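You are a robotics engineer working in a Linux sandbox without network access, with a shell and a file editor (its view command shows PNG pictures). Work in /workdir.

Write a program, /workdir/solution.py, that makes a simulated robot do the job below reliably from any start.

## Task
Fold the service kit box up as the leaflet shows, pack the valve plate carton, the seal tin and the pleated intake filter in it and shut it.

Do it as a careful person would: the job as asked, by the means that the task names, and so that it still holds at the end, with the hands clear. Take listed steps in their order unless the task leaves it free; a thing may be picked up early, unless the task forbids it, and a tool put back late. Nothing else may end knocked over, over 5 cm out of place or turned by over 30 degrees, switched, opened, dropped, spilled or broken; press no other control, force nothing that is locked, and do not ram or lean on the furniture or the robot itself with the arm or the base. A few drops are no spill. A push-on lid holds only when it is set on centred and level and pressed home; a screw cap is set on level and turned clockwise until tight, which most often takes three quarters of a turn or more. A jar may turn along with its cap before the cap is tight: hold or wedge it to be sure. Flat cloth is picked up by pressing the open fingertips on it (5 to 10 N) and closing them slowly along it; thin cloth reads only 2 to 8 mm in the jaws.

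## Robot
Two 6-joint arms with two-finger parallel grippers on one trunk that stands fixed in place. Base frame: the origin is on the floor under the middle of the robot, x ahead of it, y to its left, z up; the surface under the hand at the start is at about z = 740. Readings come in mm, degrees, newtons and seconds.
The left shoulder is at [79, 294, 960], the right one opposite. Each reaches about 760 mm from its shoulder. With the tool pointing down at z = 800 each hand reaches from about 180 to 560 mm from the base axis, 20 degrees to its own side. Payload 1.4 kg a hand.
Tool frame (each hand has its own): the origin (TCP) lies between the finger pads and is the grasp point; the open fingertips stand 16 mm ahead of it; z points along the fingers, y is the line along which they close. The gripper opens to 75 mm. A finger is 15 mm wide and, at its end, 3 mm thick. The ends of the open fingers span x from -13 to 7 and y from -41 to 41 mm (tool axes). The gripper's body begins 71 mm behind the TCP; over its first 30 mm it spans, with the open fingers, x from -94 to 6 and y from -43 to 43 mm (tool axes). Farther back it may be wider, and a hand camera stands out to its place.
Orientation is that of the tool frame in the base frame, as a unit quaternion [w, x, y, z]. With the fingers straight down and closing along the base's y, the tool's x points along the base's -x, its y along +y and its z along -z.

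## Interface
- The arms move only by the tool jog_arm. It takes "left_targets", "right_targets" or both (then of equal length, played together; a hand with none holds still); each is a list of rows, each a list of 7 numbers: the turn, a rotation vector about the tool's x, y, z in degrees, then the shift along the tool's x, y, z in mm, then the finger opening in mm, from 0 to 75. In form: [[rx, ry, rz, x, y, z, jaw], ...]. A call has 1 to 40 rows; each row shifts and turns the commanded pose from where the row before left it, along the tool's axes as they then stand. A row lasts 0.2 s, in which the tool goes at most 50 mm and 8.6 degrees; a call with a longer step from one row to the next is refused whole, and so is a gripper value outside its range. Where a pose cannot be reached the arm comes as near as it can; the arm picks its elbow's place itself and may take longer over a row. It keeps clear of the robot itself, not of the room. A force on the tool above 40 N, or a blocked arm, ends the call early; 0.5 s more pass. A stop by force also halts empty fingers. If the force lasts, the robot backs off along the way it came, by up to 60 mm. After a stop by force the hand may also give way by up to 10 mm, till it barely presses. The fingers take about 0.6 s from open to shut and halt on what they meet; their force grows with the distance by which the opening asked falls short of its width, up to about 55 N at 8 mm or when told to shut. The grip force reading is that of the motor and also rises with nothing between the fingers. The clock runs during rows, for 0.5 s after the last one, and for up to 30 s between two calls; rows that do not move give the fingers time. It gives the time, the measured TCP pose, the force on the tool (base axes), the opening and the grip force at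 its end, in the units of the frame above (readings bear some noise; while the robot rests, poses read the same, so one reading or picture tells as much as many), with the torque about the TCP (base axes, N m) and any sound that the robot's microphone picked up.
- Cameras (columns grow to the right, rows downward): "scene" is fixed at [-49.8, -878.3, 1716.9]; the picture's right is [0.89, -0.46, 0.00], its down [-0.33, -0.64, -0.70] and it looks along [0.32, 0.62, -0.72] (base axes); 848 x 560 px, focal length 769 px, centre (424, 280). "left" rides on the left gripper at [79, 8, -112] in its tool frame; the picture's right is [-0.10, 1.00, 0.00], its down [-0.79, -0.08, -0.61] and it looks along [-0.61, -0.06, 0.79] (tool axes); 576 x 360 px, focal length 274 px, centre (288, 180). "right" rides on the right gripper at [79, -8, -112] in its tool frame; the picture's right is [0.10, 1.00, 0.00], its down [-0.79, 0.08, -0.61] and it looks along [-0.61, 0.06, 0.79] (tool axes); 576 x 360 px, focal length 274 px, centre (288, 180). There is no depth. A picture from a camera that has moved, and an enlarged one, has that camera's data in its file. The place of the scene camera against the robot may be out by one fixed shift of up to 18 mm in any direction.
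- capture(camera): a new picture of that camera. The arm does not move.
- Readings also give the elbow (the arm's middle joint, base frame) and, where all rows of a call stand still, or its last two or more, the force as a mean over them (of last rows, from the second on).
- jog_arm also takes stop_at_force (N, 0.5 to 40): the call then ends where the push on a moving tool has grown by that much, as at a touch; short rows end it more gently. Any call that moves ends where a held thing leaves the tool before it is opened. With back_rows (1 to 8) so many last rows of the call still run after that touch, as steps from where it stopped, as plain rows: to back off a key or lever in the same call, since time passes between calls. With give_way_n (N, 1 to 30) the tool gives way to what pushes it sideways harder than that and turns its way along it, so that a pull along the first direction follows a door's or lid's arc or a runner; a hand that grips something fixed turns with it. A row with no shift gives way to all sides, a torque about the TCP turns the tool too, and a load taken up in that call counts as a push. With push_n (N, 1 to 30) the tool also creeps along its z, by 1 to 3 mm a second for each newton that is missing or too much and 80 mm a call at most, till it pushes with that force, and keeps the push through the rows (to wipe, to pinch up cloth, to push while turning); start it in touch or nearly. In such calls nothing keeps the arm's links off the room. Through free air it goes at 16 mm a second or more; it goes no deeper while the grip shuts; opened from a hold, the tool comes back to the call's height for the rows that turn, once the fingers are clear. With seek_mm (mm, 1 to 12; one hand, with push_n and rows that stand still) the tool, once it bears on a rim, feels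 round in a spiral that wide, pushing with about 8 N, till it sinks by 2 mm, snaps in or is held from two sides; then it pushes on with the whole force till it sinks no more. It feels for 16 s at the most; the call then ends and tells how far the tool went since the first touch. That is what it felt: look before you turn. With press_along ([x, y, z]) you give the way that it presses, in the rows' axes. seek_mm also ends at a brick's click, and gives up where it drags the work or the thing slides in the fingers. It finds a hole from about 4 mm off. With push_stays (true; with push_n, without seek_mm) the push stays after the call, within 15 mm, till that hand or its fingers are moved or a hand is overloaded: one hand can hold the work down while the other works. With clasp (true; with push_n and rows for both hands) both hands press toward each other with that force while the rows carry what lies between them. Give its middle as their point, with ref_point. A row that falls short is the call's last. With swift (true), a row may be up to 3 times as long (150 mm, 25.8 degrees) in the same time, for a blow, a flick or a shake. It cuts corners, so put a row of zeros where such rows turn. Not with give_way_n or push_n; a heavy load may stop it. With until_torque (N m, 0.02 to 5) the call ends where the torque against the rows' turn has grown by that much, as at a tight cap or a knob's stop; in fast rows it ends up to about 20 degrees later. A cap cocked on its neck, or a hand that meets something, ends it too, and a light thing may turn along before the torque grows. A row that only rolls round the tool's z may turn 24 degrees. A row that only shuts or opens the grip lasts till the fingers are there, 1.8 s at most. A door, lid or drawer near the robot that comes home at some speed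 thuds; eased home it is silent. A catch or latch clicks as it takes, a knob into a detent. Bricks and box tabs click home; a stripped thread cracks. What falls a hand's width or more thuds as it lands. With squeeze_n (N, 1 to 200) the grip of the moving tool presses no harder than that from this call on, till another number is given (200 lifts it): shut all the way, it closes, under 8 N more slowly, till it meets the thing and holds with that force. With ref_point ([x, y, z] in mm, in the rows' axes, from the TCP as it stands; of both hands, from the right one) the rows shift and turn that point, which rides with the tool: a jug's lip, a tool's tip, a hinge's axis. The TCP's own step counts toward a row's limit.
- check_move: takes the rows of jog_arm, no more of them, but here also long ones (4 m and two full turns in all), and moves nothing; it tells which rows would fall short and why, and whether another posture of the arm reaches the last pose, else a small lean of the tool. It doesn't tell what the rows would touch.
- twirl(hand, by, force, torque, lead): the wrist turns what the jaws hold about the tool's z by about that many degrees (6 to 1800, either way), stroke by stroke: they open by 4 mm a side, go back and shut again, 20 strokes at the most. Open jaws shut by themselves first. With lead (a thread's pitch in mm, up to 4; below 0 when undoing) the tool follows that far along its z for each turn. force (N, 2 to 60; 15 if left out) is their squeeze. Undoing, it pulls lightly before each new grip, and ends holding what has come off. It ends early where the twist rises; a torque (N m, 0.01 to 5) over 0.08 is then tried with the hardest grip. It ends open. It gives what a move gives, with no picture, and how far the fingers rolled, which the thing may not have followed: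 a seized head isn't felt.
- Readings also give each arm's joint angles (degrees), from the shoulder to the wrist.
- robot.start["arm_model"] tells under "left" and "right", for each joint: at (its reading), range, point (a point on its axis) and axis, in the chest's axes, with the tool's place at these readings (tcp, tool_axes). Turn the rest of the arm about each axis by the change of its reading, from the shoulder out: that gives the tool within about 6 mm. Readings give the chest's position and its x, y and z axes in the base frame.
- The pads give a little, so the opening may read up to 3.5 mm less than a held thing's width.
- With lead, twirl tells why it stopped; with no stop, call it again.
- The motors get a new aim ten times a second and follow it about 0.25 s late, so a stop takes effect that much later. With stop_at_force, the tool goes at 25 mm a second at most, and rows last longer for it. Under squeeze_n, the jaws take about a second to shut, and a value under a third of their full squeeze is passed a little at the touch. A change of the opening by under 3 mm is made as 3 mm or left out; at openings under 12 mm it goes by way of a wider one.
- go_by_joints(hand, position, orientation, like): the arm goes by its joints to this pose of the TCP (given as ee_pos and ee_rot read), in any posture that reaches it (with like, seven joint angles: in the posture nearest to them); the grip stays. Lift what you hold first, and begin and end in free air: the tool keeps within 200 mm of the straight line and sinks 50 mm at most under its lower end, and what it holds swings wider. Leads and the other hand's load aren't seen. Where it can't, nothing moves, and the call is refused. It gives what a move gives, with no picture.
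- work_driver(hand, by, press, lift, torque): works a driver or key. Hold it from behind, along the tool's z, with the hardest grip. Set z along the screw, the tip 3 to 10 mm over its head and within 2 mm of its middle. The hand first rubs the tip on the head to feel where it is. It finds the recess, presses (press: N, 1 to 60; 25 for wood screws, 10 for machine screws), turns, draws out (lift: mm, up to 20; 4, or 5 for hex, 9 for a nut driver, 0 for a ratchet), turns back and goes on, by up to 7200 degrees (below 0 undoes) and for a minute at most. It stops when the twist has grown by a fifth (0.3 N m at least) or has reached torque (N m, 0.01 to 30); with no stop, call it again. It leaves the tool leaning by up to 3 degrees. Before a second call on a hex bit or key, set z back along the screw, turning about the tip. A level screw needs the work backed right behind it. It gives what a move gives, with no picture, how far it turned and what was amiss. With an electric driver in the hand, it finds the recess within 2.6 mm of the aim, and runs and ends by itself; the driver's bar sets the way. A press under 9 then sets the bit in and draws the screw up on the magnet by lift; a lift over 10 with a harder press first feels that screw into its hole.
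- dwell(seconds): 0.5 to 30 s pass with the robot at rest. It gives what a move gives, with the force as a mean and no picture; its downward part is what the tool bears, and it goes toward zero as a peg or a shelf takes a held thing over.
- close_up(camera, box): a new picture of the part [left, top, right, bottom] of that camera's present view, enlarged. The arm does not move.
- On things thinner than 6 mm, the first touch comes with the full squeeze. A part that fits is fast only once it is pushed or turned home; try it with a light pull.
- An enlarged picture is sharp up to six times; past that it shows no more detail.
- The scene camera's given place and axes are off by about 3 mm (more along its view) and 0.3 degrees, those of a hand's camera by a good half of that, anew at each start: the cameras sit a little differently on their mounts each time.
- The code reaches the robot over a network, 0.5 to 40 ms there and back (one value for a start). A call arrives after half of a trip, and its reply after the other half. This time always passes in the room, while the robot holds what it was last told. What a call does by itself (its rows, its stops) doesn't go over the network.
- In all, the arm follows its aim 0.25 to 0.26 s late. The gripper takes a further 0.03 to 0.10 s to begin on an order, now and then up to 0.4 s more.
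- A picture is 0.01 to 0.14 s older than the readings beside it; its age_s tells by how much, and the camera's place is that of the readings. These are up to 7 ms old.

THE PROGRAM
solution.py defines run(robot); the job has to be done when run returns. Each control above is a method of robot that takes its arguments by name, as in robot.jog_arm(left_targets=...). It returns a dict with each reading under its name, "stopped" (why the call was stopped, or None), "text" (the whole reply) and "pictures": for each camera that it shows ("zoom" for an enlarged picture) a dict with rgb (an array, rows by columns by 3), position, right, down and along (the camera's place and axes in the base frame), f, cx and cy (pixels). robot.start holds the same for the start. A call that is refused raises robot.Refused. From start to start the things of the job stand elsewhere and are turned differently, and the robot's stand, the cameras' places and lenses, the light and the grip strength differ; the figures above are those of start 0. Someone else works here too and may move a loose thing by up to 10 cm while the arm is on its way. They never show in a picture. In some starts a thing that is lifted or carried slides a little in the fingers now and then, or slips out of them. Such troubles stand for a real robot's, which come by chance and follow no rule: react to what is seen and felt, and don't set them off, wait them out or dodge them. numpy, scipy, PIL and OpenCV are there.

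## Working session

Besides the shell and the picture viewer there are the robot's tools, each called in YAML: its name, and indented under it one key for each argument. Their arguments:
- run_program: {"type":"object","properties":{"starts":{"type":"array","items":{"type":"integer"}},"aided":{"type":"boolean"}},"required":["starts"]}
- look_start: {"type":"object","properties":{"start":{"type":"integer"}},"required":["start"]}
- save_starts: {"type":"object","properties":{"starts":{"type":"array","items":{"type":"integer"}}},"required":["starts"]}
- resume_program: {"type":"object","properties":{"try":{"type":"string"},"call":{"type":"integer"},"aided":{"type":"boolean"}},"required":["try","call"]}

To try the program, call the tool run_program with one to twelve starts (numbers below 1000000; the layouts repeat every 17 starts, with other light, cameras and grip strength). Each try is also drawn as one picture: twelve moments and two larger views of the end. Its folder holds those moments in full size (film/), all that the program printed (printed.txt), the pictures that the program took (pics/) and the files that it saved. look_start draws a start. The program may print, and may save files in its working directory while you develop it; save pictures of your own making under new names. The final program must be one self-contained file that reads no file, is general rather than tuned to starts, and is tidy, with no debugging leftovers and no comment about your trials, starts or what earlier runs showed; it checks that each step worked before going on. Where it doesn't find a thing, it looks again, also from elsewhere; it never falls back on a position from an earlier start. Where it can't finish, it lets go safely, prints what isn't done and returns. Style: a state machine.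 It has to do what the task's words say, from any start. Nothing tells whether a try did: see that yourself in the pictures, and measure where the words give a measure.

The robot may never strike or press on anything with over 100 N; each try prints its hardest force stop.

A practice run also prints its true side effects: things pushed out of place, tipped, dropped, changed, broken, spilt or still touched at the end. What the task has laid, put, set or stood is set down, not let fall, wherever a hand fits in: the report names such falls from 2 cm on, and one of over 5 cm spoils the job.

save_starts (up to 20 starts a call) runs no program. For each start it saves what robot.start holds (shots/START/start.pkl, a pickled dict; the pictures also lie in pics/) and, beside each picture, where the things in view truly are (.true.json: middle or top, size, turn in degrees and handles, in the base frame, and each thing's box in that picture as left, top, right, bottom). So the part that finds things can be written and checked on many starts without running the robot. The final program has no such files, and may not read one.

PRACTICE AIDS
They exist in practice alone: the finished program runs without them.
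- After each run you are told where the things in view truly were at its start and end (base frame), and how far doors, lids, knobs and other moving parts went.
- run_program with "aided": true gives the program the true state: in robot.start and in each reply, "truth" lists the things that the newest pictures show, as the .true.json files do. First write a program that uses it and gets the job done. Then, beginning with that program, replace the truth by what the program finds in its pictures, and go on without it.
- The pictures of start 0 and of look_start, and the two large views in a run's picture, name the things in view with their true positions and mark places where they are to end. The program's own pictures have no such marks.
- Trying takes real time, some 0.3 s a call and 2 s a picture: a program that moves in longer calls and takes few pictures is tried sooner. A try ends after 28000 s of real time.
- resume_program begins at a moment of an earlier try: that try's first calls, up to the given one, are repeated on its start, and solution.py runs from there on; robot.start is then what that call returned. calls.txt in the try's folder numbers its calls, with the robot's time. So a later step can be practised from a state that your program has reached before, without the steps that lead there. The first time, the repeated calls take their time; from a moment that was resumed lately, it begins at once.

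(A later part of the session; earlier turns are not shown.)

```bash
cd /workdir; ls; wc -l dev/*.py; cat solution.py
```

```text
dev
mont.py
pics
runs
shots
solution.py
start0
v
  112 dev/card.py
  151 dev/core.py
   46 dev/dbg.py
    8 dev/jl.py
   64 dev/job.py
  107 dev/lib.py
   29 dev/off.py
  119 dev/rig.py
    8 dev/t1.py
   14 dev/t2.py
   15 dev/t3.py
   18 dev/t4.py
  691 total
import sys; sys.path.insert(0,'/workdir/dev')
from dbg import *
def run(robot): develop(robot,main,'028',30)
def main(j,g):
    j.pry('right','side-',40)
    j.fold('right','side-',40,(0,-40)); g.zoom([0,0,20],140)
```

```bash
cd /workdir; cat dev/lib.py dev/card.py
```

```text
import re, numpy as np, pickle, math, time, copy
from scipy.spatial.transform import Rotation as Rot
np.set_printoptions(precision=1,suppress=True,linewidth=160)
def unit(v): v=np.asarray(v,float); return v/np.linalg.norm(v)
def rv(v): return Rot.from_rotvec(np.radians(v)).as_matrix()
def tov(R): return np.degrees(Rot.from_matrix(R).as_rotvec())
def pose(R,p):
    T=np.eye(4); T[:3,:3]=R; T[:3,3]=p; return T
def inv(T): return pose(T[:3,:3].T,-T[:3,:3].T@T[:3,3])
def ap(T,p): return np.asarray(p,float)@T[:3,:3].T+T[:3,3]
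def axes(z,x):
    z=unit(z); x=np.asarray(x,float); x=unit(x-z*(x@z)); return np.column_stack([x,np.cross(z,x),z])
def reading(r,h):
    w,x,y,z=r[h+'_ee_rot']; return pose(Rot.from_quat([x,y,z,w]).as_matrix(),r[h+'_ee_pos'])
def lerp(A,B,t): return pose(A[:3,:3]@rv(t*tov(A[:3,:3].T@B[:3,:3])),A[:3,3]+t*(B[:3,3]-A[:3,3]))
def at(R,tip,off=(0,0,16)): return pose(R,np.asarray(tip,float)-R@np.asarray(off,float))
def shift(T,d): return pose(T[:3,:3],T[:3,3]+d)
IDX=[0,1,3,4,5,6]
class Kin:
    def __init__(s,start,h):
        m=start['arm_model'][h]; c=np.array(start['chest position'])
        s.q0=np.array(m['at'])[IDX]; s.P=np.array(m['point'])[IDX]+c
        s.A=np.array([unit(m['axis'][i]) for i in IDX]); s.lim=np.array(m['range'])[IDX]
        s.T0=pose(Rot.from_matrix(np.array(m['tool_axes']).T).as_matrix(),np.array(m['tcp'])+c)
    def fk(s,q,jac=False):
        M=np.eye(4); P=[];A=[]
        for i in range(6):
            P.append(ap(M,s.P[i])); A.append(M[:3,:3]@s.A[i])
            a=s.A[i]; t=math.radians(q[i]-s.q0[i]); K=np.array([[0,-a[2],a[1]],[a[2],0,-a[0]],[-a[1],a[0],0]])
            R=np.eye(3)+math.sin(t)*K+(1-math.cos(t))*K@K
            M=M@pose(R,s.P[i]-R@s.P[i])
        T=M@s.T0
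        if not jac: return T
        P=np.array(P);A=np.array(A)
        return T,np.vstack([np.cross(A,T[:3,3]-P).T,A.T]),P
    def ik(s,T,q=None,n=40,slack=0):
        q=np.array(s.q0 if q is None else q,float)
        for i in range(n):
            F,J,_=s.fk(q,True); e=np.r_[T[:3,3]-F[:3,3],200*np.radians(tov(T[:3,:3]@F[:3,:3].T))]
            if np.linalg.norm(e)<0.05: break
            J=J*np.array([1,1,1,200,200,200])[:,None]
            d=np.degrees(np.linalg.solve(J.T@J+100*np.eye(6),J.T@e)); d*=min(1,20/abs(d).max())
            q=np.clip(q+d,s.lim[:,0]+slack,s.lim[:,1]+slack)
        return q,np.linalg.norm(e)
H=('left','right')
class Bot:
    def __init__(s,robot,cmd=None):
        s.r=robot; s.last=robot.start; s.log=[]
        s.cmd={h:reading(robot.start,h) for h in H} if cmd is None else cmd
        s.jaw={h:75. if robot.start[h+'_finger_gap']>70 else robot.start[h+'_finger_gap'] for h in H}
        s.truth={}; s.note(robot.start,'start',None)
    def note(s,r,what,arg):
        for t in r.get('truth',[]): s.truth[t['name'].replace('service kit box ','')]=t
        s.log.append((what,arg,{k:v for k,v in r.items() if k not in('pictures',)},{h:s.cmd[h].copy() for h in H}))
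        if 'left_ee_pos' in r: s.last=r
        return r
    def save(s): pickle.dump(s.log,open('log.pkl','wb'))
    def T(s,h): return reading(s.last,h)
    def F(s,h): return np.array(s.last[h+'_force'])
    def q(s,h): return np.array(s.last[h+'_joint angles'])[IDX]
    def go(s,left=None,right=None,v=25,w=7,jaw=None,hold=0,**kw):
        W={h:([p] if isinstance(p,np.ndarray) else list(p)) for h,p in (('left',left),('right',right)) if p is not None}
        jaw=jaw or {}
        for h in jaw: W.setdefault(h,[s.cmd[h]])
        n=max(len(p) for p in W.values()); path={h:[] for h in W}; cur={h:s.cmd[h] for h in W}
        for i in range(n):
            nxt={h:W[h][min(i,len(W[h])-1)] for h in W}
            k=max(1,*[math.ceil(max(np.linalg.norm(nxt[h][:3,3]-cur[h][:3,3])/v,np.linalg.norm(tov(cur[h][:3,:3].T@nxt[h][:3,:3]))/w)-1e-6) for h in W])
            for h in W: path[h]+=[lerp(cur[h],nxt[h],(j+1)/k) for j in range(k)]
            cur=nxt
        for h in W: path[h]+=[cur[h]]*hold
        s.jaw.update(jaw); N=len(next(iter(path.values())))
        for a in range(0,N,40):
            rows={}
            for h in W:
                rr=[]
                for T in path[h][a:a+40]:
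                    D=inv(s.cmd[h])@T; rr.append([*map(float,tov(D[:3,:3])),*map(float,D[:3,3]),float(s.jaw[h])]); s.cmd[h]=T
                rows[h+'_targets']=rr
            r=s.r.jog_arm(**rows,**kw); s.note(r,'jog',(rows,kw))
            if r['stopped']:
                print('STOPPED',r['stopped'])
                for h in W: s.cmd[h]=s.T(h)
                break
            m=re.findall(r'(left|right) hand out of reach.*?row (\d+)(.*)',r['text'])
            if m:
                print('SHORT',m); k=min(int(x[1]) for x in m)
                for h in W: s.cmd[h]=path[h][a+k-1]
                break
        return r
    def snap(s,cam,box=None,name=None):
        r=s.r.capture(camera=cam) if box is None else s.r.close_up(camera=cam,box=[int(b) for b in box])
        s.note(r,'pic',(cam,box)); return next(iter(r['pictures'].values()))
    def zoom(s,p,half=120,cam='scene'):
        c=s.r.start['pictures'][cam] if not hasattr(s,'scene') else s.scene
        u=proj(c,p); k=half*c['f']/np.linalg.norm(np.array(p)-c['position'])
        x=np.clip(u[0],k*1.5,848-k*1.5); y=np.clip(u[1],k,560-k)
        return s.snap(cam,[x-k*1.5,y-k,x+k*1.5,y+k])
    def box(s):
        t=s.truth['service kit box']; return pose(rv([0,0,t['yaw']]),[t['centre'][0],t['centre'][1],740.])
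    def angles(s): return ' '.join(f"{''.join(w[0] for w in n.split()) if ' ' in n else n}={t['now']:.0f}" for n,t in sorted(s.truth.items()) if 'now' in t and abs(t['now'])>0.6)
    def show(s,tag,h):
        t=s.truth.get('service kit box',{}); B=s.box() if t else np.eye(4); T=s.T(h)
        print(f"{tag:8s} n={len(s.log)-1} tip",ap(inv(B),ap(T,[0,0,16])),'cmd-read',B[:3,:3].T@(ap(s.cmd[h],[0,0,16])-ap(T,[0,0,16])),'F',B[:3,:3].T@s.F(h),'gap',s.last[h+'_finger_gap'],'box',t.get('centre'),t.get('yaw'),t.get('tilt'),s.angles())
def proj(c,p):
    d=np.asarray(p,float)-c['position']; z=d@c['along']
    return np.stack([c['cx']+c['f']*(d@c['right'])/z,c['cy']+c['f']*(d@c['down'])/z],-1)
from lib import *
import cv2
THICK=3.0
def mirror(half): return half+[(-x,y) for x,y in half[::-1]]
def flip(p): return [(-x,y) for x,y in p[::-1]]
SIDE=[(86.5,-68.2),(135,-68.2),(135,68.2),(86.5,68.2)]
FEAR=[(90,-68.2),(90,-127),(123.3,-127),(133.2,-107.2),(133.2,-68.2)]
BEAR=[(90,68.2),(133.2,68.2),(133.2,105),(123.3,124.8),(90,124.8)]
WING=[(82,127),(91,128.7),(98.5,134),(106.5,143),(114.5,155),(122.3,171),(122.3,232.3),(82,248)]
# name: parent, point on crease, axis, outline (counter-clockwise, flat blank)
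PANELS={
 'base':(None,(0,0),(1,0),mirror([(86.5,-71.6),(86.5,71.6)])),
 'front':('base',(0,-71.6),(-1,0),mirror([(87.8,-119.6),(87.8,-71.6)])),
 'top':('front',(0,-119.6),(-1,0),mirror([(84.5,-126.6),(84.5,-119.6)])),
 'inner':('top',(0,-126.6),(-1,0),mirror([(30,-172),(32,-175),(63,-175),(65,-172),(81,-172),(84.3,-126.6)])),
 'back':('base',(0,71.6),(1,0),mirror([(87,71.6),(87,120.5)])),
 'lid':('back',(0,119.7),(1,0),mirror([(83,119.7),(83,254.5)])),
 'flap':('lid',(0,252.4),(1,0),mirror([(78,252.4),(65.6,294.2)])),
 'side+':('base',(86.5,0),(0,-1),SIDE),'side-':('base',(-86.5,0),(0,1),flip(SIDE)),
 'fear+':('side+',(111,-68.2),(-1,0),FEAR),'fear-':('side-',(-111,-68.2),(-1,0),flip(FEAR)),
 'bear+':('side+',(111,68.2),(1,0),BEAR),'bear-':('side-',(-111,68.2),(1,0),flip(BEAR)),
 'wing+':('lid',(82,186),(0,-1),WING),'wing-':('lid',(-82,186),(0,1),flip(WING))}
TRUE={'front':'front wall','top':'wall top','inner':'inner wall','back':'back wall','lid':'lid','flap':'lid flap','side+':'right side','side-':'left side','fear+':'right front ear','fear-':'left front ear','bear+':'right back ear','bear-':'left back ear','wing+':'right lid wing','wing-':'left lid wing'}
def frames(ang):
    F={}
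    for n,(par,p,a,_) in PANELS.items():
        if par is None: F[n]=np.eye(4); continue
        R=rv(np.array([*a,0.])*ang.get(n,0)); p=np.array([*p,THICK/2]); F[n]=F[par]@pose(R,p-R@p)
    return F
def _samples():
    S={}
    for n,(_,_,_,poly) in PANELS.items():
        poly=np.array(poly,float); P=[];D=[]
        for a,b in zip(poly,np.roll(poly,-1,0)):
            L=np.linalg.norm(b-a); k=int(L/4)
            for i in range(k): P.append(a+(b-a)*(i+.5)/k); D.append((b-a)/L)
        S[n]=np.c_[P,np.zeros(len(P))],np.c_[D,np.zeros(len(P))]
    return S
SAMPLES=_samples()
def campose(c): return pose(Rot.from_matrix(np.column_stack([c['right'],c['down'],c['along']])).as_matrix(),c['position'])
def pix(c,P): z=np.maximum(P[...,2:],5); return P[...,:2]/z*c['f']+[c['cx']-.5,c['cy']-.5]
def mask(c,M,ang,names=PANELS):
    F=frames(ang); m=np.zeros(c['rgb'].shape[:2],'u1')
    for n in names:
        poly=np.array(PANELS[n][3],float); T=M@F[n]
        q=[np.round(np.clip(pix(c,ap(T,np.c_[poly,np.full(len(poly),z)])),-4000,4000)*16).astype('i4') for z in (0,THICK)]
        for a in q: cv2.fillPoly(m,[a],255,shift=4)
        for i in range(len(poly)): cv2.fillConvexPoly(m,np.array([q[0][i-1],q[0][i],q[1][i],q[1][i-1]]),255,shift=4)
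    return m
def look_up(im,u):
    u=np.asarray(u,'f4'); sh=u.shape[:-1]; u=u.reshape(len(u),-1,2)
    return cv2.remap(im,u[...,0],u[...,1],cv2.INTER_LINEAR,borderMode=cv2.BORDER_CONSTANT).reshape(sh)
def colours(c):
    if 'mat' not in c:
        im=cv2.GaussianBlur(c['rgb'].astype('f4'),(0,0),.8); r,g,b=im.transpose(2,0,1); s=r+g+b+15
        gr=(g-r)/s; rb=(r-b)/s
        c['mat']=np.clip((gr-.015)/.08,0,1)
        c['card']=np.clip((-gr-.02)/.03,0,1)*np.clip((rb-.07)/.04,0,1)
        c['gr']=g-r
    return c['mat'],c['card']
def outline(c,M,ang):
    """model edge points on the silhouette: panel names, local points, pixels, outward normals"""
    F=frames(ang); m=mask(c,M,ang); N=[];P=[];U=[];V=[]
    for n,(p,d) in SAMPLES.items():
        T=M@F[n]; lo,hi=pix(c,ap(T,p)),pix(c,ap(T,p+[0,0,THICK])); t=pix(c,ap(T,p+d))-lo
        t/=np.linalg.norm(t,axis=1,keepdims=True)+1e-9; nr=np.c_[t[:,1],-t[:,0]]
        for sg in (1,-1):
            v=sg*nr; up=((hi-lo)*v).sum(1)>0; u=np.where(up[:,None],hi,lo)
            ok=(look_up(m,u+2*v)<60)&(look_up(m,u+4*v)<60)&(look_up(m,u-1.5*v)>128)&(ap(T,p)[:,2]>20)
            ok&=(u>3).all(1)&(u<np.array(m.shape[::-1])-4).all(1)
            N+=[n]*ok.sum(); P.append((p+up[:,None]*[0,0,THICK])[ok]); U.append(u[ok]); V.append(v[ok])
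    return np.array(N),np.vstack(P),np.vstack(U),np.vstack(V)
def seek_edges(c,U,V,reach):
    mat,card=colours(c); k=4; s=np.arange(-reach-k-3,reach+k+1,1.0); u=U[:,None]+s[None,:,None]*V[:,None]
    A,C=look_up(mat,u),look_up(card,u); cs=lambda X:np.c_[np.zeros(len(X)),np.cumsum(X,1)]
    A,C=cs(A),cs(C); i=np.arange(k+3,len(s)-k+1)
    sc=((A[:,i+k]-A[:,i])-(A[:,i]-A[:,i-k]))/k
    sc=sc*np.clip((C[:,i]-C[:,i-k-3])/2.5,0,1); off=s[i]-.5
    j=(sc-.25*np.abs(off)/reach).argmax(1); good=sc[np.arange(len(U)),j]>.5; d=off[j]
    t=np.arange(-3,3.1,.5); G=look_up(c['gr'],U[:,None]+(d[:,None]+t)[...,None]*V[:,None])
    g=np.maximum(np.diff(G,axis=1),0)**2+1e-9
    return d+(g*(t[1:]-.25)).sum(1)/g.sum(1),good
PIV=np.array([0,0,150.])
def nudge(x): R=rv(x[:3]); return pose(R,PIV-R@PIV+x[3:6])
def nudge_of(D): return np.r_[tov(D[:3,:3]),ap(D,PIV)-PIV]
def fit(c,M0,ang,free=None,prior=np.diag([16.]*3+[100.]*3),reaches=(30,18,10,6,4,3)):
    """M: box frame -> camera frame. prior: camera turn (deg) / shift (mm) about M0"""
    free=free or {}; names=list(free); a0=np.array([ang.get(n,0.) for n in names]); ang=dict(ang)
    S=np.diag(np.r_[np.zeros(6),[free[n]**2 for n in names]]); S[:6,:6]=prior; W=np.linalg.inv(S); x=np.zeros(len(S))
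    def state(x): return nudge(x)@M0,{**ang,**dict(zip(names,a0+x[6:]))}
    for reach in reaches:
        M,an=state(x); N,P,U,V=outline(c,M,an)
        if len(N)<10: return M,an,0,99,S
        d,good=seek_edges(c,U,V,reach); N,P,U,V,d=N[good],P[good],U[good],V[good],d[good]
        if len(N)<10: return M,an,0,99,S
        tgt=U+d[:,None]*V; groups=[(n,N==n) for n in set(N)]
        def res(x):
            M,an=state(x); F=frames(an); Q=np.zeros_like(P)
            for n,k in groups: Q[k]=ap(M@F[n],P[k])
            return ((pix(c,Q)-tgt)*V).sum(1)
        for it in range(3):
            r=res(x); J=np.array([(res(x+.01*e)-r)/.01 for e in np.eye(len(x))]).T
            s=max(.6,reach/5); w=1/(1+(r/s)**2)/(3*s)**2
            Hs=J.T@(w[:,None]*J)+W; x=x-np.linalg.solve(Hs,J.T@(w*r)+W@x)
    r=res(x); M,an=state(x)
    return M,an,int((abs(r)<1.5).sum()),float(np.median(abs(r))),np.linalg.inv(Hs)
def draw(c,M,ang,k=1,col=(255,255,0)):
    im=cv2.resize((255*(c['rgb']/255.)**.7).astype('u1'),None,fx=k,fy=k,interpolation=cv2.INTER_CUBIC); F=frames(ang)
    for n,v in PANELS.items():
        p=np.array(v[3],float); u=(pix(c,ap(M@F[n],np.c_[p,np.full(len(p),THICK)]))+.5)*k-.5
        cv2.polylines(im,[np.round(np.clip(u,-4000,4000)*16).astype('i4')],True,col,1,cv2.LINE_AA,4)
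    return im
```

```bash
cd /workdir; cat dev/rig.py
```

```text
from card import *
class Trouble(Exception):
    """A step did not go as planned."""
SERVO=np.array([80,80,80,10,10,10.])
TIP=np.array([0,0,16.]); TABLE=740.
class Way:
    def __init__(s,T,force=(0,0,0),jaw=None,pt=TIP): s.T=T; s.force=np.array(force,float); s.jaw=jaw; s.pt=np.array(pt,float)
class Arm:
    def __init__(s,start,h):
        s.kin=Kin(start,h); s.cmd=reading(start,h); s.q=s.kin.ik(s.cmd)[0]; s.sent=s.q.copy(); s.want=s.q.copy(); s.q_seen=s.q.copy()
        s.mount=inv(s.cmd)@campose(start['pictures'][h]) if h in start['pictures'] else None
        s.jaw=75.; s.force=np.zeros(3); s.pt=TIP; s.sense=np.zeros(6); s.off=np.zeros(6); s.longer=3.
        s.band=np.array([[.25,1.3,.3,.4,.55,.6],[.25,1.2,1.1,.4,.55,.6]])
    def fk(s,q): return s.kin.fk(q+s.off)@pose(np.eye(3),[0,0,s.longer])
    def now(s): return s.fk(s.q)
    def aim(s): return s.fk(s.want)
    def ik(s,T,seed=None):
        q,err=s.kin.ik(T@pose(np.eye(3),[0,0,-s.longer]),(s.want if seed is None else seed)+s.off,slack=s.off)
        return q-s.off,err
    def order(s,q,force,pt):
        """Joint aims that bring the soft joints to q against their friction and a push."""
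        s.sense=np.clip(s.sense+(q-s.want)*5,-1,1); s.want=q
        T,J,_=s.kin.fk(q+s.off,True); load=np.degrees((J[:3].T@force+J[3:].T@np.cross(T[:3,:3]@pt,force))/1000/SERVO)
        return np.clip(q+load+s.sense*s.band.mean(0)+(s.band[0]-s.band[1])/2,s.kin.lim[:,0]+.5,s.kin.lim[:,1]-.5)
class Rig:
    WANDER=np.array([.25,.3,.4,.6,.3,.6])
    def __init__(s,robot):
        s.robot=robot; s.last=robot.start; s.arm={h:Arm(robot.start,h) for h in H}; s.heard=''
        s.x=np.zeros(27); s.P=np.diag(np.r_[np.tile(np.r_[[1.5,2.5,3,3.5,2,4],s.WANDER],2),100,100,30]**2); s.ang={}
    def call(s,name,**kw):
        r=getattr(s.robot,name)(**kw)
        if 'left_ee_pos' in r:
            s.last=r
            for h,a in s.arm.items(): a.q=a.kin.ik(reading(r,h),np.array(r[h+'_joint angles'])[IDX])[0]
        s.heard+=' '.join(re.findall(r'click\w*|thud\w*',r['text']))
        return r
    def box(s,x=None):
        x=s.x if x is None else x; return pose(rv([0,0,x[26]]),[x[24],x[25],TABLE])
    def loosen(s,mm,deg): s.P[24:,24:]+=np.diag([mm**2,mm**2,deg**2])
    def gap(s,h): return s.last[h+'_finger_gap']
    def move(s,plan,speed=25,turn=6,rest=0,joints=False,**kw):
        plan={h:(p if isinstance(p,list) else [p]) for h,p in plan.items()}
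        cur={h:Way(s.arm[h].aim(),s.arm[h].force,s.arm[h].jaw,s.arm[h].pt) for h in plan}; q={h:s.arm[h].want for h in plan}; path=[]
        for i in range(max(map(len,plan.values()))):
            nxt={h:copy.copy(p[min(i,len(p)-1)]) for h,p in plan.items()}; q0=dict(q); n=1
            for h,w in nxt.items():
                c=cur[h]; w.jaw=c.jaw if w.jaw is None else w.jaw
                n=max(n,np.linalg.norm(w.T[:3,3]-c.T[:3,3])/speed,np.linalg.norm(tov(c.T[:3,:3].T@w.T[:3,:3]))/turn,np.linalg.norm(w.force-c.force)/5)
            if joints:
                end={h:s.reach(h,w.T,None) for h,w in nxt.items()}; n=max(n,*[abs(end[h]-q0[h]).max()/turn/1.3 for h in nxt])
            n=math.ceil(n-1e-6)
            for t in np.arange(1,n+1)/n:
                row={}
                for h,w in nxt.items():
                    c=cur[h]; q[h]=q0[h]+t*(end[h]-q0[h]) if joints else s.reach(h,lerp(c.T,w.T,t),q[h])
                    row[h]=(q[h],c.force+t*(w.force-c.force),w.pt,w.jaw if min(w.jaw,c.jaw)==0 else c.jaw+t*(w.jaw-c.jaw))
                path.append(row)
            cur=nxt
        steps=[{h:(s.arm[h].order(*r[:3]),r[3]) for h,r in row.items()} for row in path]
        for h,w in cur.items(): s.arm[h].force,s.arm[h].pt=w.force,w.pt
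        return s.play(steps+steps[-1:]*rest,rest>1,**kw)
    def reach(s,h,T,seed):
        a=s.arm[h]
        if seed is None:
            d=T[:3,3]-a.kin.P[0]; az=np.degrees(np.arctan2(d[1],d[0])); seed=np.array([az,35,75,60,90,0.])
        q,err=a.ik(T,seed)
        if err>8: raise Trouble(f'the {h} hand cannot reach {T[:3,3].round()}')
        return q
    def play(s,steps,learn=False,**kw):
        before={h:s.arm[h].q.copy() for h in steps[0]}; prev={h:s.arm[h].cmd for h in before}; rows=[]
        for step in steps:
            T={h:s.arm[h].kin.fk(step[h][0]) for h in before}
            n=max(1,*[math.ceil(max(np.linalg.norm(T[h][:3,3]-prev[h][:3,3])/49,np.linalg.norm(tov(prev[h][:3,:3].T@T[h][:3,:3]))/8.5)) for h in T])
            rows+=[{h:(lerp(prev[h],T[h],(j+1)/n),step[h][1]) for h in T} for j in range(n)]; prev=T
        for i in range(0,len(rows),40):
            part=rows[i:i+40]; targets={}
            for h in before:
                chain=[s.arm[h].cmd]+[row[h][0] for row in part]; deltas=[inv(A)@B for A,B in zip(chain,chain[1:])]
                targets[h+'_targets']=[[*map(float,tov(D[:3,:3])),*map(float,D[:3,3]),float(np.clip(row[h][1],0,75))] for D,row in zip(deltas,part)]
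            r=s.call('jog_arm',**targets,**kw)
            short=re.findall(r'(left|right) hand out of reach.*?row (\d+)',r['text'])
            done=part[min(int(n) for _,n in short)-1 if short else -1]
            for h in before:
                a=s.arm[h]; a.cmd,a.jaw=done[h]; a.sent=a.kin.ik(a.cmd,a.q)[0]
                if r['stopped'] or short: a.want=a.q.copy(); a.force=np.zeros(3)
                if r['stopped'] or h in dict(short): a.cmd=reading(r,h); a.sent=a.q.copy()
            if r['stopped'] or short: raise Trouble(r['stopped'] or re.search(r'.*out of reach.*',r['text'])[0])
        for h in before:
            a=s.arm[h]; lag,went=a.sent-a.q,a.q-before[h]
            for j in range(6):
                if learn and not a.force.any() and abs(went[j])>.3 and went[j]*a.sense[j]>.99*abs(went[j]) and abs(lag[j])<(2.2 if j in(1,2) else 1.2):
                    side=int(went[j]<0); a.band[side,j]+=.4*(lag[j]*np.sign(went[j])-a.band[side,j])
    def settle(s,h,tol=1.5,tries=3):
        a=s.arm[h]
        for _ in range(tries):
            if np.linalg.norm(ap(a.now(),a.pt)-ap(a.aim(),a.pt))<tol: return
            e=a.want-a.q; sg=np.sign(e); band=np.where(e>0,a.band[0],a.band[1]); big=abs(e)>np.array([.08,.08,.08,.15,.15,.4])
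            q=np.where((a.sent-a.q)*sg>band-.2,a.sent+np.clip(e,-1,1),a.want+sg*band); a.sense=np.where(big,sg,a.sense)
            s.play([{h:(np.where(big,q,a.sent),a.jaw)}]*2,True)
    def picture(s,cam): return s.call('capture',camera=cam)['pictures'][cam]
    def see(s,h,c=None,free=None):
        c=s.picture(h) if c is None else c; a=s.arm[h]; o=12*H.index(h); q=a.kin.ik(campose(c)@inv(a.mount),a.q)[0]
        rho=np.exp(-abs(q-a.q_seen)/25-np.linalg.norm(q-a.q_seen)/60); a.q_seen=q; e=slice(o+6,o+12)
        s.x[e]*=rho; s.P[e]*=rho[:,None]; s.P[:,e]*=rho; s.P[e,e]+=np.diag((1-rho**2)*s.WANDER**2)
        view=lambda x:inv(a.kin.fk(q+x[o:o+6]+x[e])@a.mount)@s.box(x)
        def slope(x): Mi=inv(view(x)); return np.array([nudge_of(view(x+.01*d)@Mi)/.01 for d in np.eye(27)]).T
        G=slope(s.x); S=G@s.P@G.T+np.diag([.05]*3+[.3]*3)**2; M0=view(s.x)
        sd=c['f']*np.sqrt(np.radians(1)**2*(S[0,0]+S[1,1])+(S[3,3]+S[4,4])/200**2)
        M,an,n,err,cov=fit(c,M0,s.ang,free,S,[k for k in (30,18,10) if k<3*sd or k==10]+[6,4,3])
        ok=n>=30 and err<.6
        if ok:
            x=s.x.copy(); Rm=np.linalg.inv(np.linalg.inv(cov[:6,:6])-.999*np.linalg.inv(S)); z=nudge_of(M@inv(M0)); z=z+Rm@np.linalg.solve(S,z)
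            for it in range(3):
                G=slope(x); K=s.P@G.T@np.linalg.inv(G@s.P@G.T+Rm+np.diag([.05]*3+[.3]*3)**2)
                x=s.x+K@(z-nudge_of(view(x)@inv(M0))+G@(x-s.x))
            s.x=x; s.P=s.P-K@G@s.P; s.P=(s.P+s.P.T)/2; s.ang.update(an)
        for k,g in enumerate(H): s.arm[g].off=s.x[12*k:12*k+6]+s.x[12*k+6:12*k+12]
        s.fitted=(h,n,round(err,2),nudge_of(M@inv(M0)),{k:round(an[k]) for k in free or {}})
        return ok
```

```bash
cd /workdir; cat dev/job.py dev/dbg.py dev/off.py
```

```text
from rig import *
def rad(a): return math.radians(a)
class Job:
    def __init__(s,rig): s.rig=rig; s.near=1; s.front,s.rear='left','right'
    def other(s,h): return H[1-H.index(h)]
    def orient(s):
        s.near=1 if math.cos(rad(s.rig.x[26]))<0 else -1; s.front,s.rear=H[::s.near]
    def way(s,p,lean=(0,0),cam=None,force=(0,0,0),jaw=None,finger=None,gap=None):
        """A way point in the box's frame. lean: degrees that the hand's top leans to +x and +y; cam: where its camera's side faces; finger: the one on that side."""
        B=s.rig.box(); R=B[:3,:3]; cam=(s.near,0) if cam is None else cam
        z=-unit([math.tan(rad(lean[0])),math.tan(rad(lean[1])),1]); y=unit(np.cross(z,[*cam,0])); A=np.column_stack([np.cross(y,z),y,z])
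        pt=TIP if finger is None else np.array([0,np.sign(y[:2]@finger)*(jaw if gap is None else gap)/2,16])
        return Way(at(R@A,ap(B,p),pt),R@np.array(force,float),jaw,pt)
    def go(s,h,ways,**kw): s.rig.move({h:ways},**kw)
    def rise(s,h,z=110,jaw=None):
        T=s.rig.arm[h].aim(); up=max(0,TABLE+z-ap(T,TIP)[2]); return Way(shift(T,[0,0,up]),jaw=jaw)
    def fly(s,h,way,z=90,rest=2):
        """Up, across by the joints and down to way."""
        s.go(h,s.rise(h,z),speed=35); over=copy.copy(way); over.T=shift(way.T,[0,0,max(0,TABLE+z-ap(way.T,TIP)[2])])
        s.go(h,[over,way],speed=40,turn=8,joints=True,rest=rest)
    def park(s,h,jaw=75):
        side=1 if h=='left' else -1; s.fly(h,Way(at(axes([0,0,-1],[-1,0,0]),[330,side*320,TABLE+170]),jaw=jaw),rest=0)
    def hold(s,h,p,lean=28,force=18):
        side=1 if h==s.rear else -1; W=lambda z,**k:s.way([*p,z],(0,side*lean),**k)
        s.fly(h,W(70,jaw=75)); s.rig.see(h)
        s.go(h,W(12,jaw=0),speed=20,rest=1); s.go(h,[W(3),W(3,force=(0,0,-force))],speed=5,rest=1)
    def unhold(s,h):
        a=s.rig.arm[h]; s.go(h,[Way(a.aim()),s.rise(h,80)],speed=30)
    def crease(s,name,along):
        """Point on a flat panel's crease, its outward direction and the panel's width."""
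        sg=1 if name[-1]=='+' else -1
        if name[:4]=='side': return np.array([sg*86.5,along]),np.array([sg,0.]),48.5
        if name[:4]=='wing': return np.array([sg*82,along]),np.array([sg,0.]),40.3
        if name=='flap': return np.array([along,252.4]),np.array([0,1.]),41.8
        return np.array([along,-123.]),np.array([0,-1.]),49.
    def station(s,h,name,along,lean):
        o,n,L=s.crease(name,along); side=1 if h==s.rear else -1
        cam,base=((0,side),np.array([0,side*lean])) if n[0] else ((s.near,0),np.array([s.near*lean,0]))
        def W(r,z,tilt=0,finger=1,push=(0,0),**kw): return s.way([*(o+r*n),z],base+tilt*n,cam,[*(push[0]*n),push[1]],finger=finger*n,**kw)
        return W,L
    def pry(s,h,name,along,lean=8,angle=21):
        """Pinch between the panel's edge and the card behind its crease, and tip the edge up off the mat."""
        g=s.rig; W,L=s.station(h,name,along,lean); r=L+6-75
        s.fly(h,W(r,60,4,-1,jaw=75)); g.see(h); s.go(h,W(r,15,4,-1,jaw=75),rest=2); g.see(h)
        s.go(h,W(r,9,4,-1,jaw=75),rest=2); g.settle(h); g.show('over',h)
        s.go(h,[W(r,3,4,-1,jaw=75),W(r+37,1,4,0,(0,-10),jaw=75,gap=0)],speed=5,rest=1); g.show('down',h)
        s.go(h,[W(L-33,1,4,0,(-6,-10),jaw=0,gap=0)]*3+[W(L-33,1,4,0,(-6,-18),jaw=0,gap=0)],rest=2,squeeze_n=9); g.show('pinch',h)
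        gap=g.gap(h)
        if not 45<gap<73: raise Trouble('no edge')
        r=L-gap; ways=[]
        for a in np.arange(7,angle+1,7):
            e=np.array([L*math.cos(rad(a))-r,L*math.sin(rad(a))-3]); ways.append(W(r,3,-math.degrees(math.atan2(e[1],e[0])),-1,(-5,-20),jaw=0,gap=np.linalg.norm(e)))
        s.go(h,ways,turn=4,rest=10); g.show('lift',h)
        g.ang[name]=5; s.go(h,[W(r,3,-15,-1,(0,-5),jaw=75,gap=gap),W(r-5,25,-8,-1,jaw=75)],rest=0,squeeze_n=200); g.show('free',h)
    def fold(s,h,name,along,hold,lean=18,start=5,wait=6):
        """Lead the raised edge up with one finger pad and press the panel over to its stop."""
        g=s.rig; W,L=s.station(h,name,along,lean); V=lambda r,z,push=(0,0):W(r,z,0,1,push,jaw=75); edge=L*math.cos(rad(start))
        s.go(h,[V(edge+10,30),V(edge+10,12)],rest=1); s.hold(s.other(h),hold); g.see(h,free={name:5}); s.go(h,V(edge+8,3),rest=2); g.settle(h); g.show('by',h)
        s.go(h,[V(edge,3),V(edge,3,(-6,0))],speed=5,rest=1); g.show('at',h)
        k=L/48.5
        for a,z in ((15,9),(30,18),(45,23),(60,26),(90,28)):
            s.go(h,V(L*math.cos(rad(a)),z*k,(-6,1)),speed=6); g.show(a,h)
        s.go(h,[V(-12*k,30*k,(-6,-1)),V(-24*k,26*k,(-6,-3))],speed=6,rest=2); g.show('over',h)
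        g.call('dwell',seconds=wait); s.go(h,[V(0,30*k,(-2,0)),V(22,30*k),V(22,75)],speed=12); g.show('done',h); g.ang[name]=79
# development wrapper: logs, truth, resume
from job import *
import traceback
class DevRig(Rig):
    def __init__(s,robot):
        s.n=0; s.truth={}; s.snaps={}; s.log=[]; s.job=None; s.scene={k:v for k,v in robot.start['pictures'].get('scene',{}).items() if k!='rgb'}
        super().__init__(robot); s.take(robot.start); s.picno=0
    def take(s,r):
        for t in r.get('truth',[]): s.truth[t['name'].replace('service kit box ','')]=t
    def keep(s):
        skip=('robot','snaps','log','last','job','rig')
        s.snaps[s.n]=pickle.dumps([{k:v for k,v in o.__dict__.items() if k not in skip} for o in (s,s.job)])
    def call(s,name,**kw):
        if s.n not in s.snaps: s.keep()
        r=super().call(name,**kw); s.n+=1; s.take(r)
        s.log.append((s.n,name,kw,{k:v for k,v in r.items() if k!='pictures'},{h:dict(q=a.q.copy(),want=a.want.copy(),off=a.off.copy()) for h,a in s.arm.items()}))
        odd=[l for l in r['text'].split('\n') if name in('jog_arm','dwell') and not re.match(r'(left|right)(_| joints allow)|chest|clock|stops so',l)]
        if odd: print('TEXT',s.n,odd)
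        return r
    def play(s,*a,**k):
        try: return super().play(*a,**k)
        finally: s.keep()
    def see(s,h,c=None,free=None):
        c=s.picture(h) if c is None else c
        pickle.dump(dict(c={k:v for k,v in c.items()},x=s.x.copy(),P=s.P.copy(),ang=dict(s.ang),free=free,true=s.tang(),box=s.truth.get('service kit box'),arm=s.arm[h],h=h),open(f'see_{s.n:03d}.pkl','wb'))
        ok=super().see(h,c,free); s.keep(); print('  see',s.n,*s.fitted,'B',s.x[24:],'' if ok else 'FAILED'); return ok
    def tang(s): return {k:s.truth[n]['now'] for k,n in TRUE.items() if n in s.truth}
    def zoom(s,p,half=100):
        c=s.scene; p=ap(s.box(),p); u=proj(c,p); k=half*c['f']/np.linalg.norm(p-c['position'])
        x=np.clip(u[0],k*1.5,848-k*1.5); y=np.clip(u[1],k,560-k)
        s.call('close_up',camera='scene',box=[int(b) for b in (x-k*1.5,y-k,x+k*1.5,y+k)])
    def show(s,tag,*hs):
        t=s.truth.get('service kit box',{}); B=s.box(); o=f'{tag} #{s.n}'
        for h in hs:
            a=s.arm[h]; p=ap(a.now(),a.pt); o+=f" {h[0]}{ap(inv(B),p).round().astype(int)} e{(B[:3,:3].T@(p-ap(a.aim(),a.pt))).round().astype(int)} F{(B[:3,:3].T@s.last[h+'_force']).round().astype(int)} g{s.gap(h):.0f}"
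        print(o,'|',*[int(v) for v in t.get('centre',[])],t.get('yaw'),' '.join(f'{k}={v:.0f}' for k,v in s.tang().items() if abs(v)>2.5))
def develop(robot,main,run=None,call=None):
    g=DevRig(robot); job=Job(g); g.job=job
    if run:
        snaps=pickle.load(open(glob.glob(f'/workdir/runs/{run}_*/snaps.pkl')[0],'rb')); a,b=pickle.loads(snaps[call])
        g.__dict__.update(a); job.__dict__.update(b); g.snaps={k:v for k,v in snaps.items() if k<=call}; g.take(robot.start)
    try: main(job,g)
    except Trouble as e: print('TROUBLE',e); g.show('end',*H)
    except Exception: traceback.print_exc(file=sys.stdout)
    g.keep(); pickle.dump(g.snaps,open('snaps.pkl','wb')); pickle.dump(g.log,open('log.pkl','wb'))
import glob,sys
from lib import *
import json,cv2,glob
from PIL import Image
def load(f):
    c={k:(np.array(v) if isinstance(v,list) else v) for k,v in json.load(open(f.replace('.png','.json'))).items()}
    c['rgb']=np.array(Image.open(f).convert('RGB')); return c
def rect(c,B,x0,x1,y0,y1,k=3,z=3):
    # picture: columns = box y, rows = box x
    Y,X=np.meshgrid(np.arange(y0,y1,1/k),np.arange(x0,x1,1/k))
    u=proj(c,ap(B,np.stack([X,Y,X*0+z],-1))).astype('f4')
    return cv2.remap(c['rgb'],u[...,0]-.5,u[...,1]-.5,cv2.INTER_CUBIC)
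def grid(im,x0,x1,y0,y1,k,st=10):
    im=im.copy(); o=im.copy()
    for y in range(y0,y1,st): cv2.line(o,(int((y-y0)*k),0),(int((y-y0)*k),im.shape[0]),(0,0,255) if y%50 else (255,0,0),1)
    for x in range(x0,x1,st): cv2.line(o,(0,int((x-x0)*k)),(im.shape[1],int((x-x0)*k)),(0,0,255) if x%50 else (255,0,0),1)
    im=cv2.addWeighted(im,.75,o,.25,0)
    for y in range(y0,y1,st):
        if y%50==0: cv2.putText(im,str(y),(int((y-y0)*k),12),0,.45,(255,255,255))
    for x in range(x0,x1,st):
        if x%50==0: cv2.putText(im,str(x),(0,int((x-x0)*k)),0,.45,(255,255,255))
    return im
def ray(c,u): return unit(c['along']+(u[0]-c['cx'])/c['f']*c['right']+(u[1]-c['cy'])/c['f']*c['down'])
def tri(obs):
    A=np.zeros((3,3));b=np.zeros(3)
    for c,u in obs:
        d=ray(c,u); M=np.eye(3)-np.outer(d,d); A+=M; b+=M@c['position']
    return np.linalg.solve(A,b)
def onz(c,u,z): d=ray(c,u); return c['position']+d*(z-c['position'][2])/d[2]
def sc(s): return load(f'/workdir/shots/{s}/pics/000_scene.png')
```

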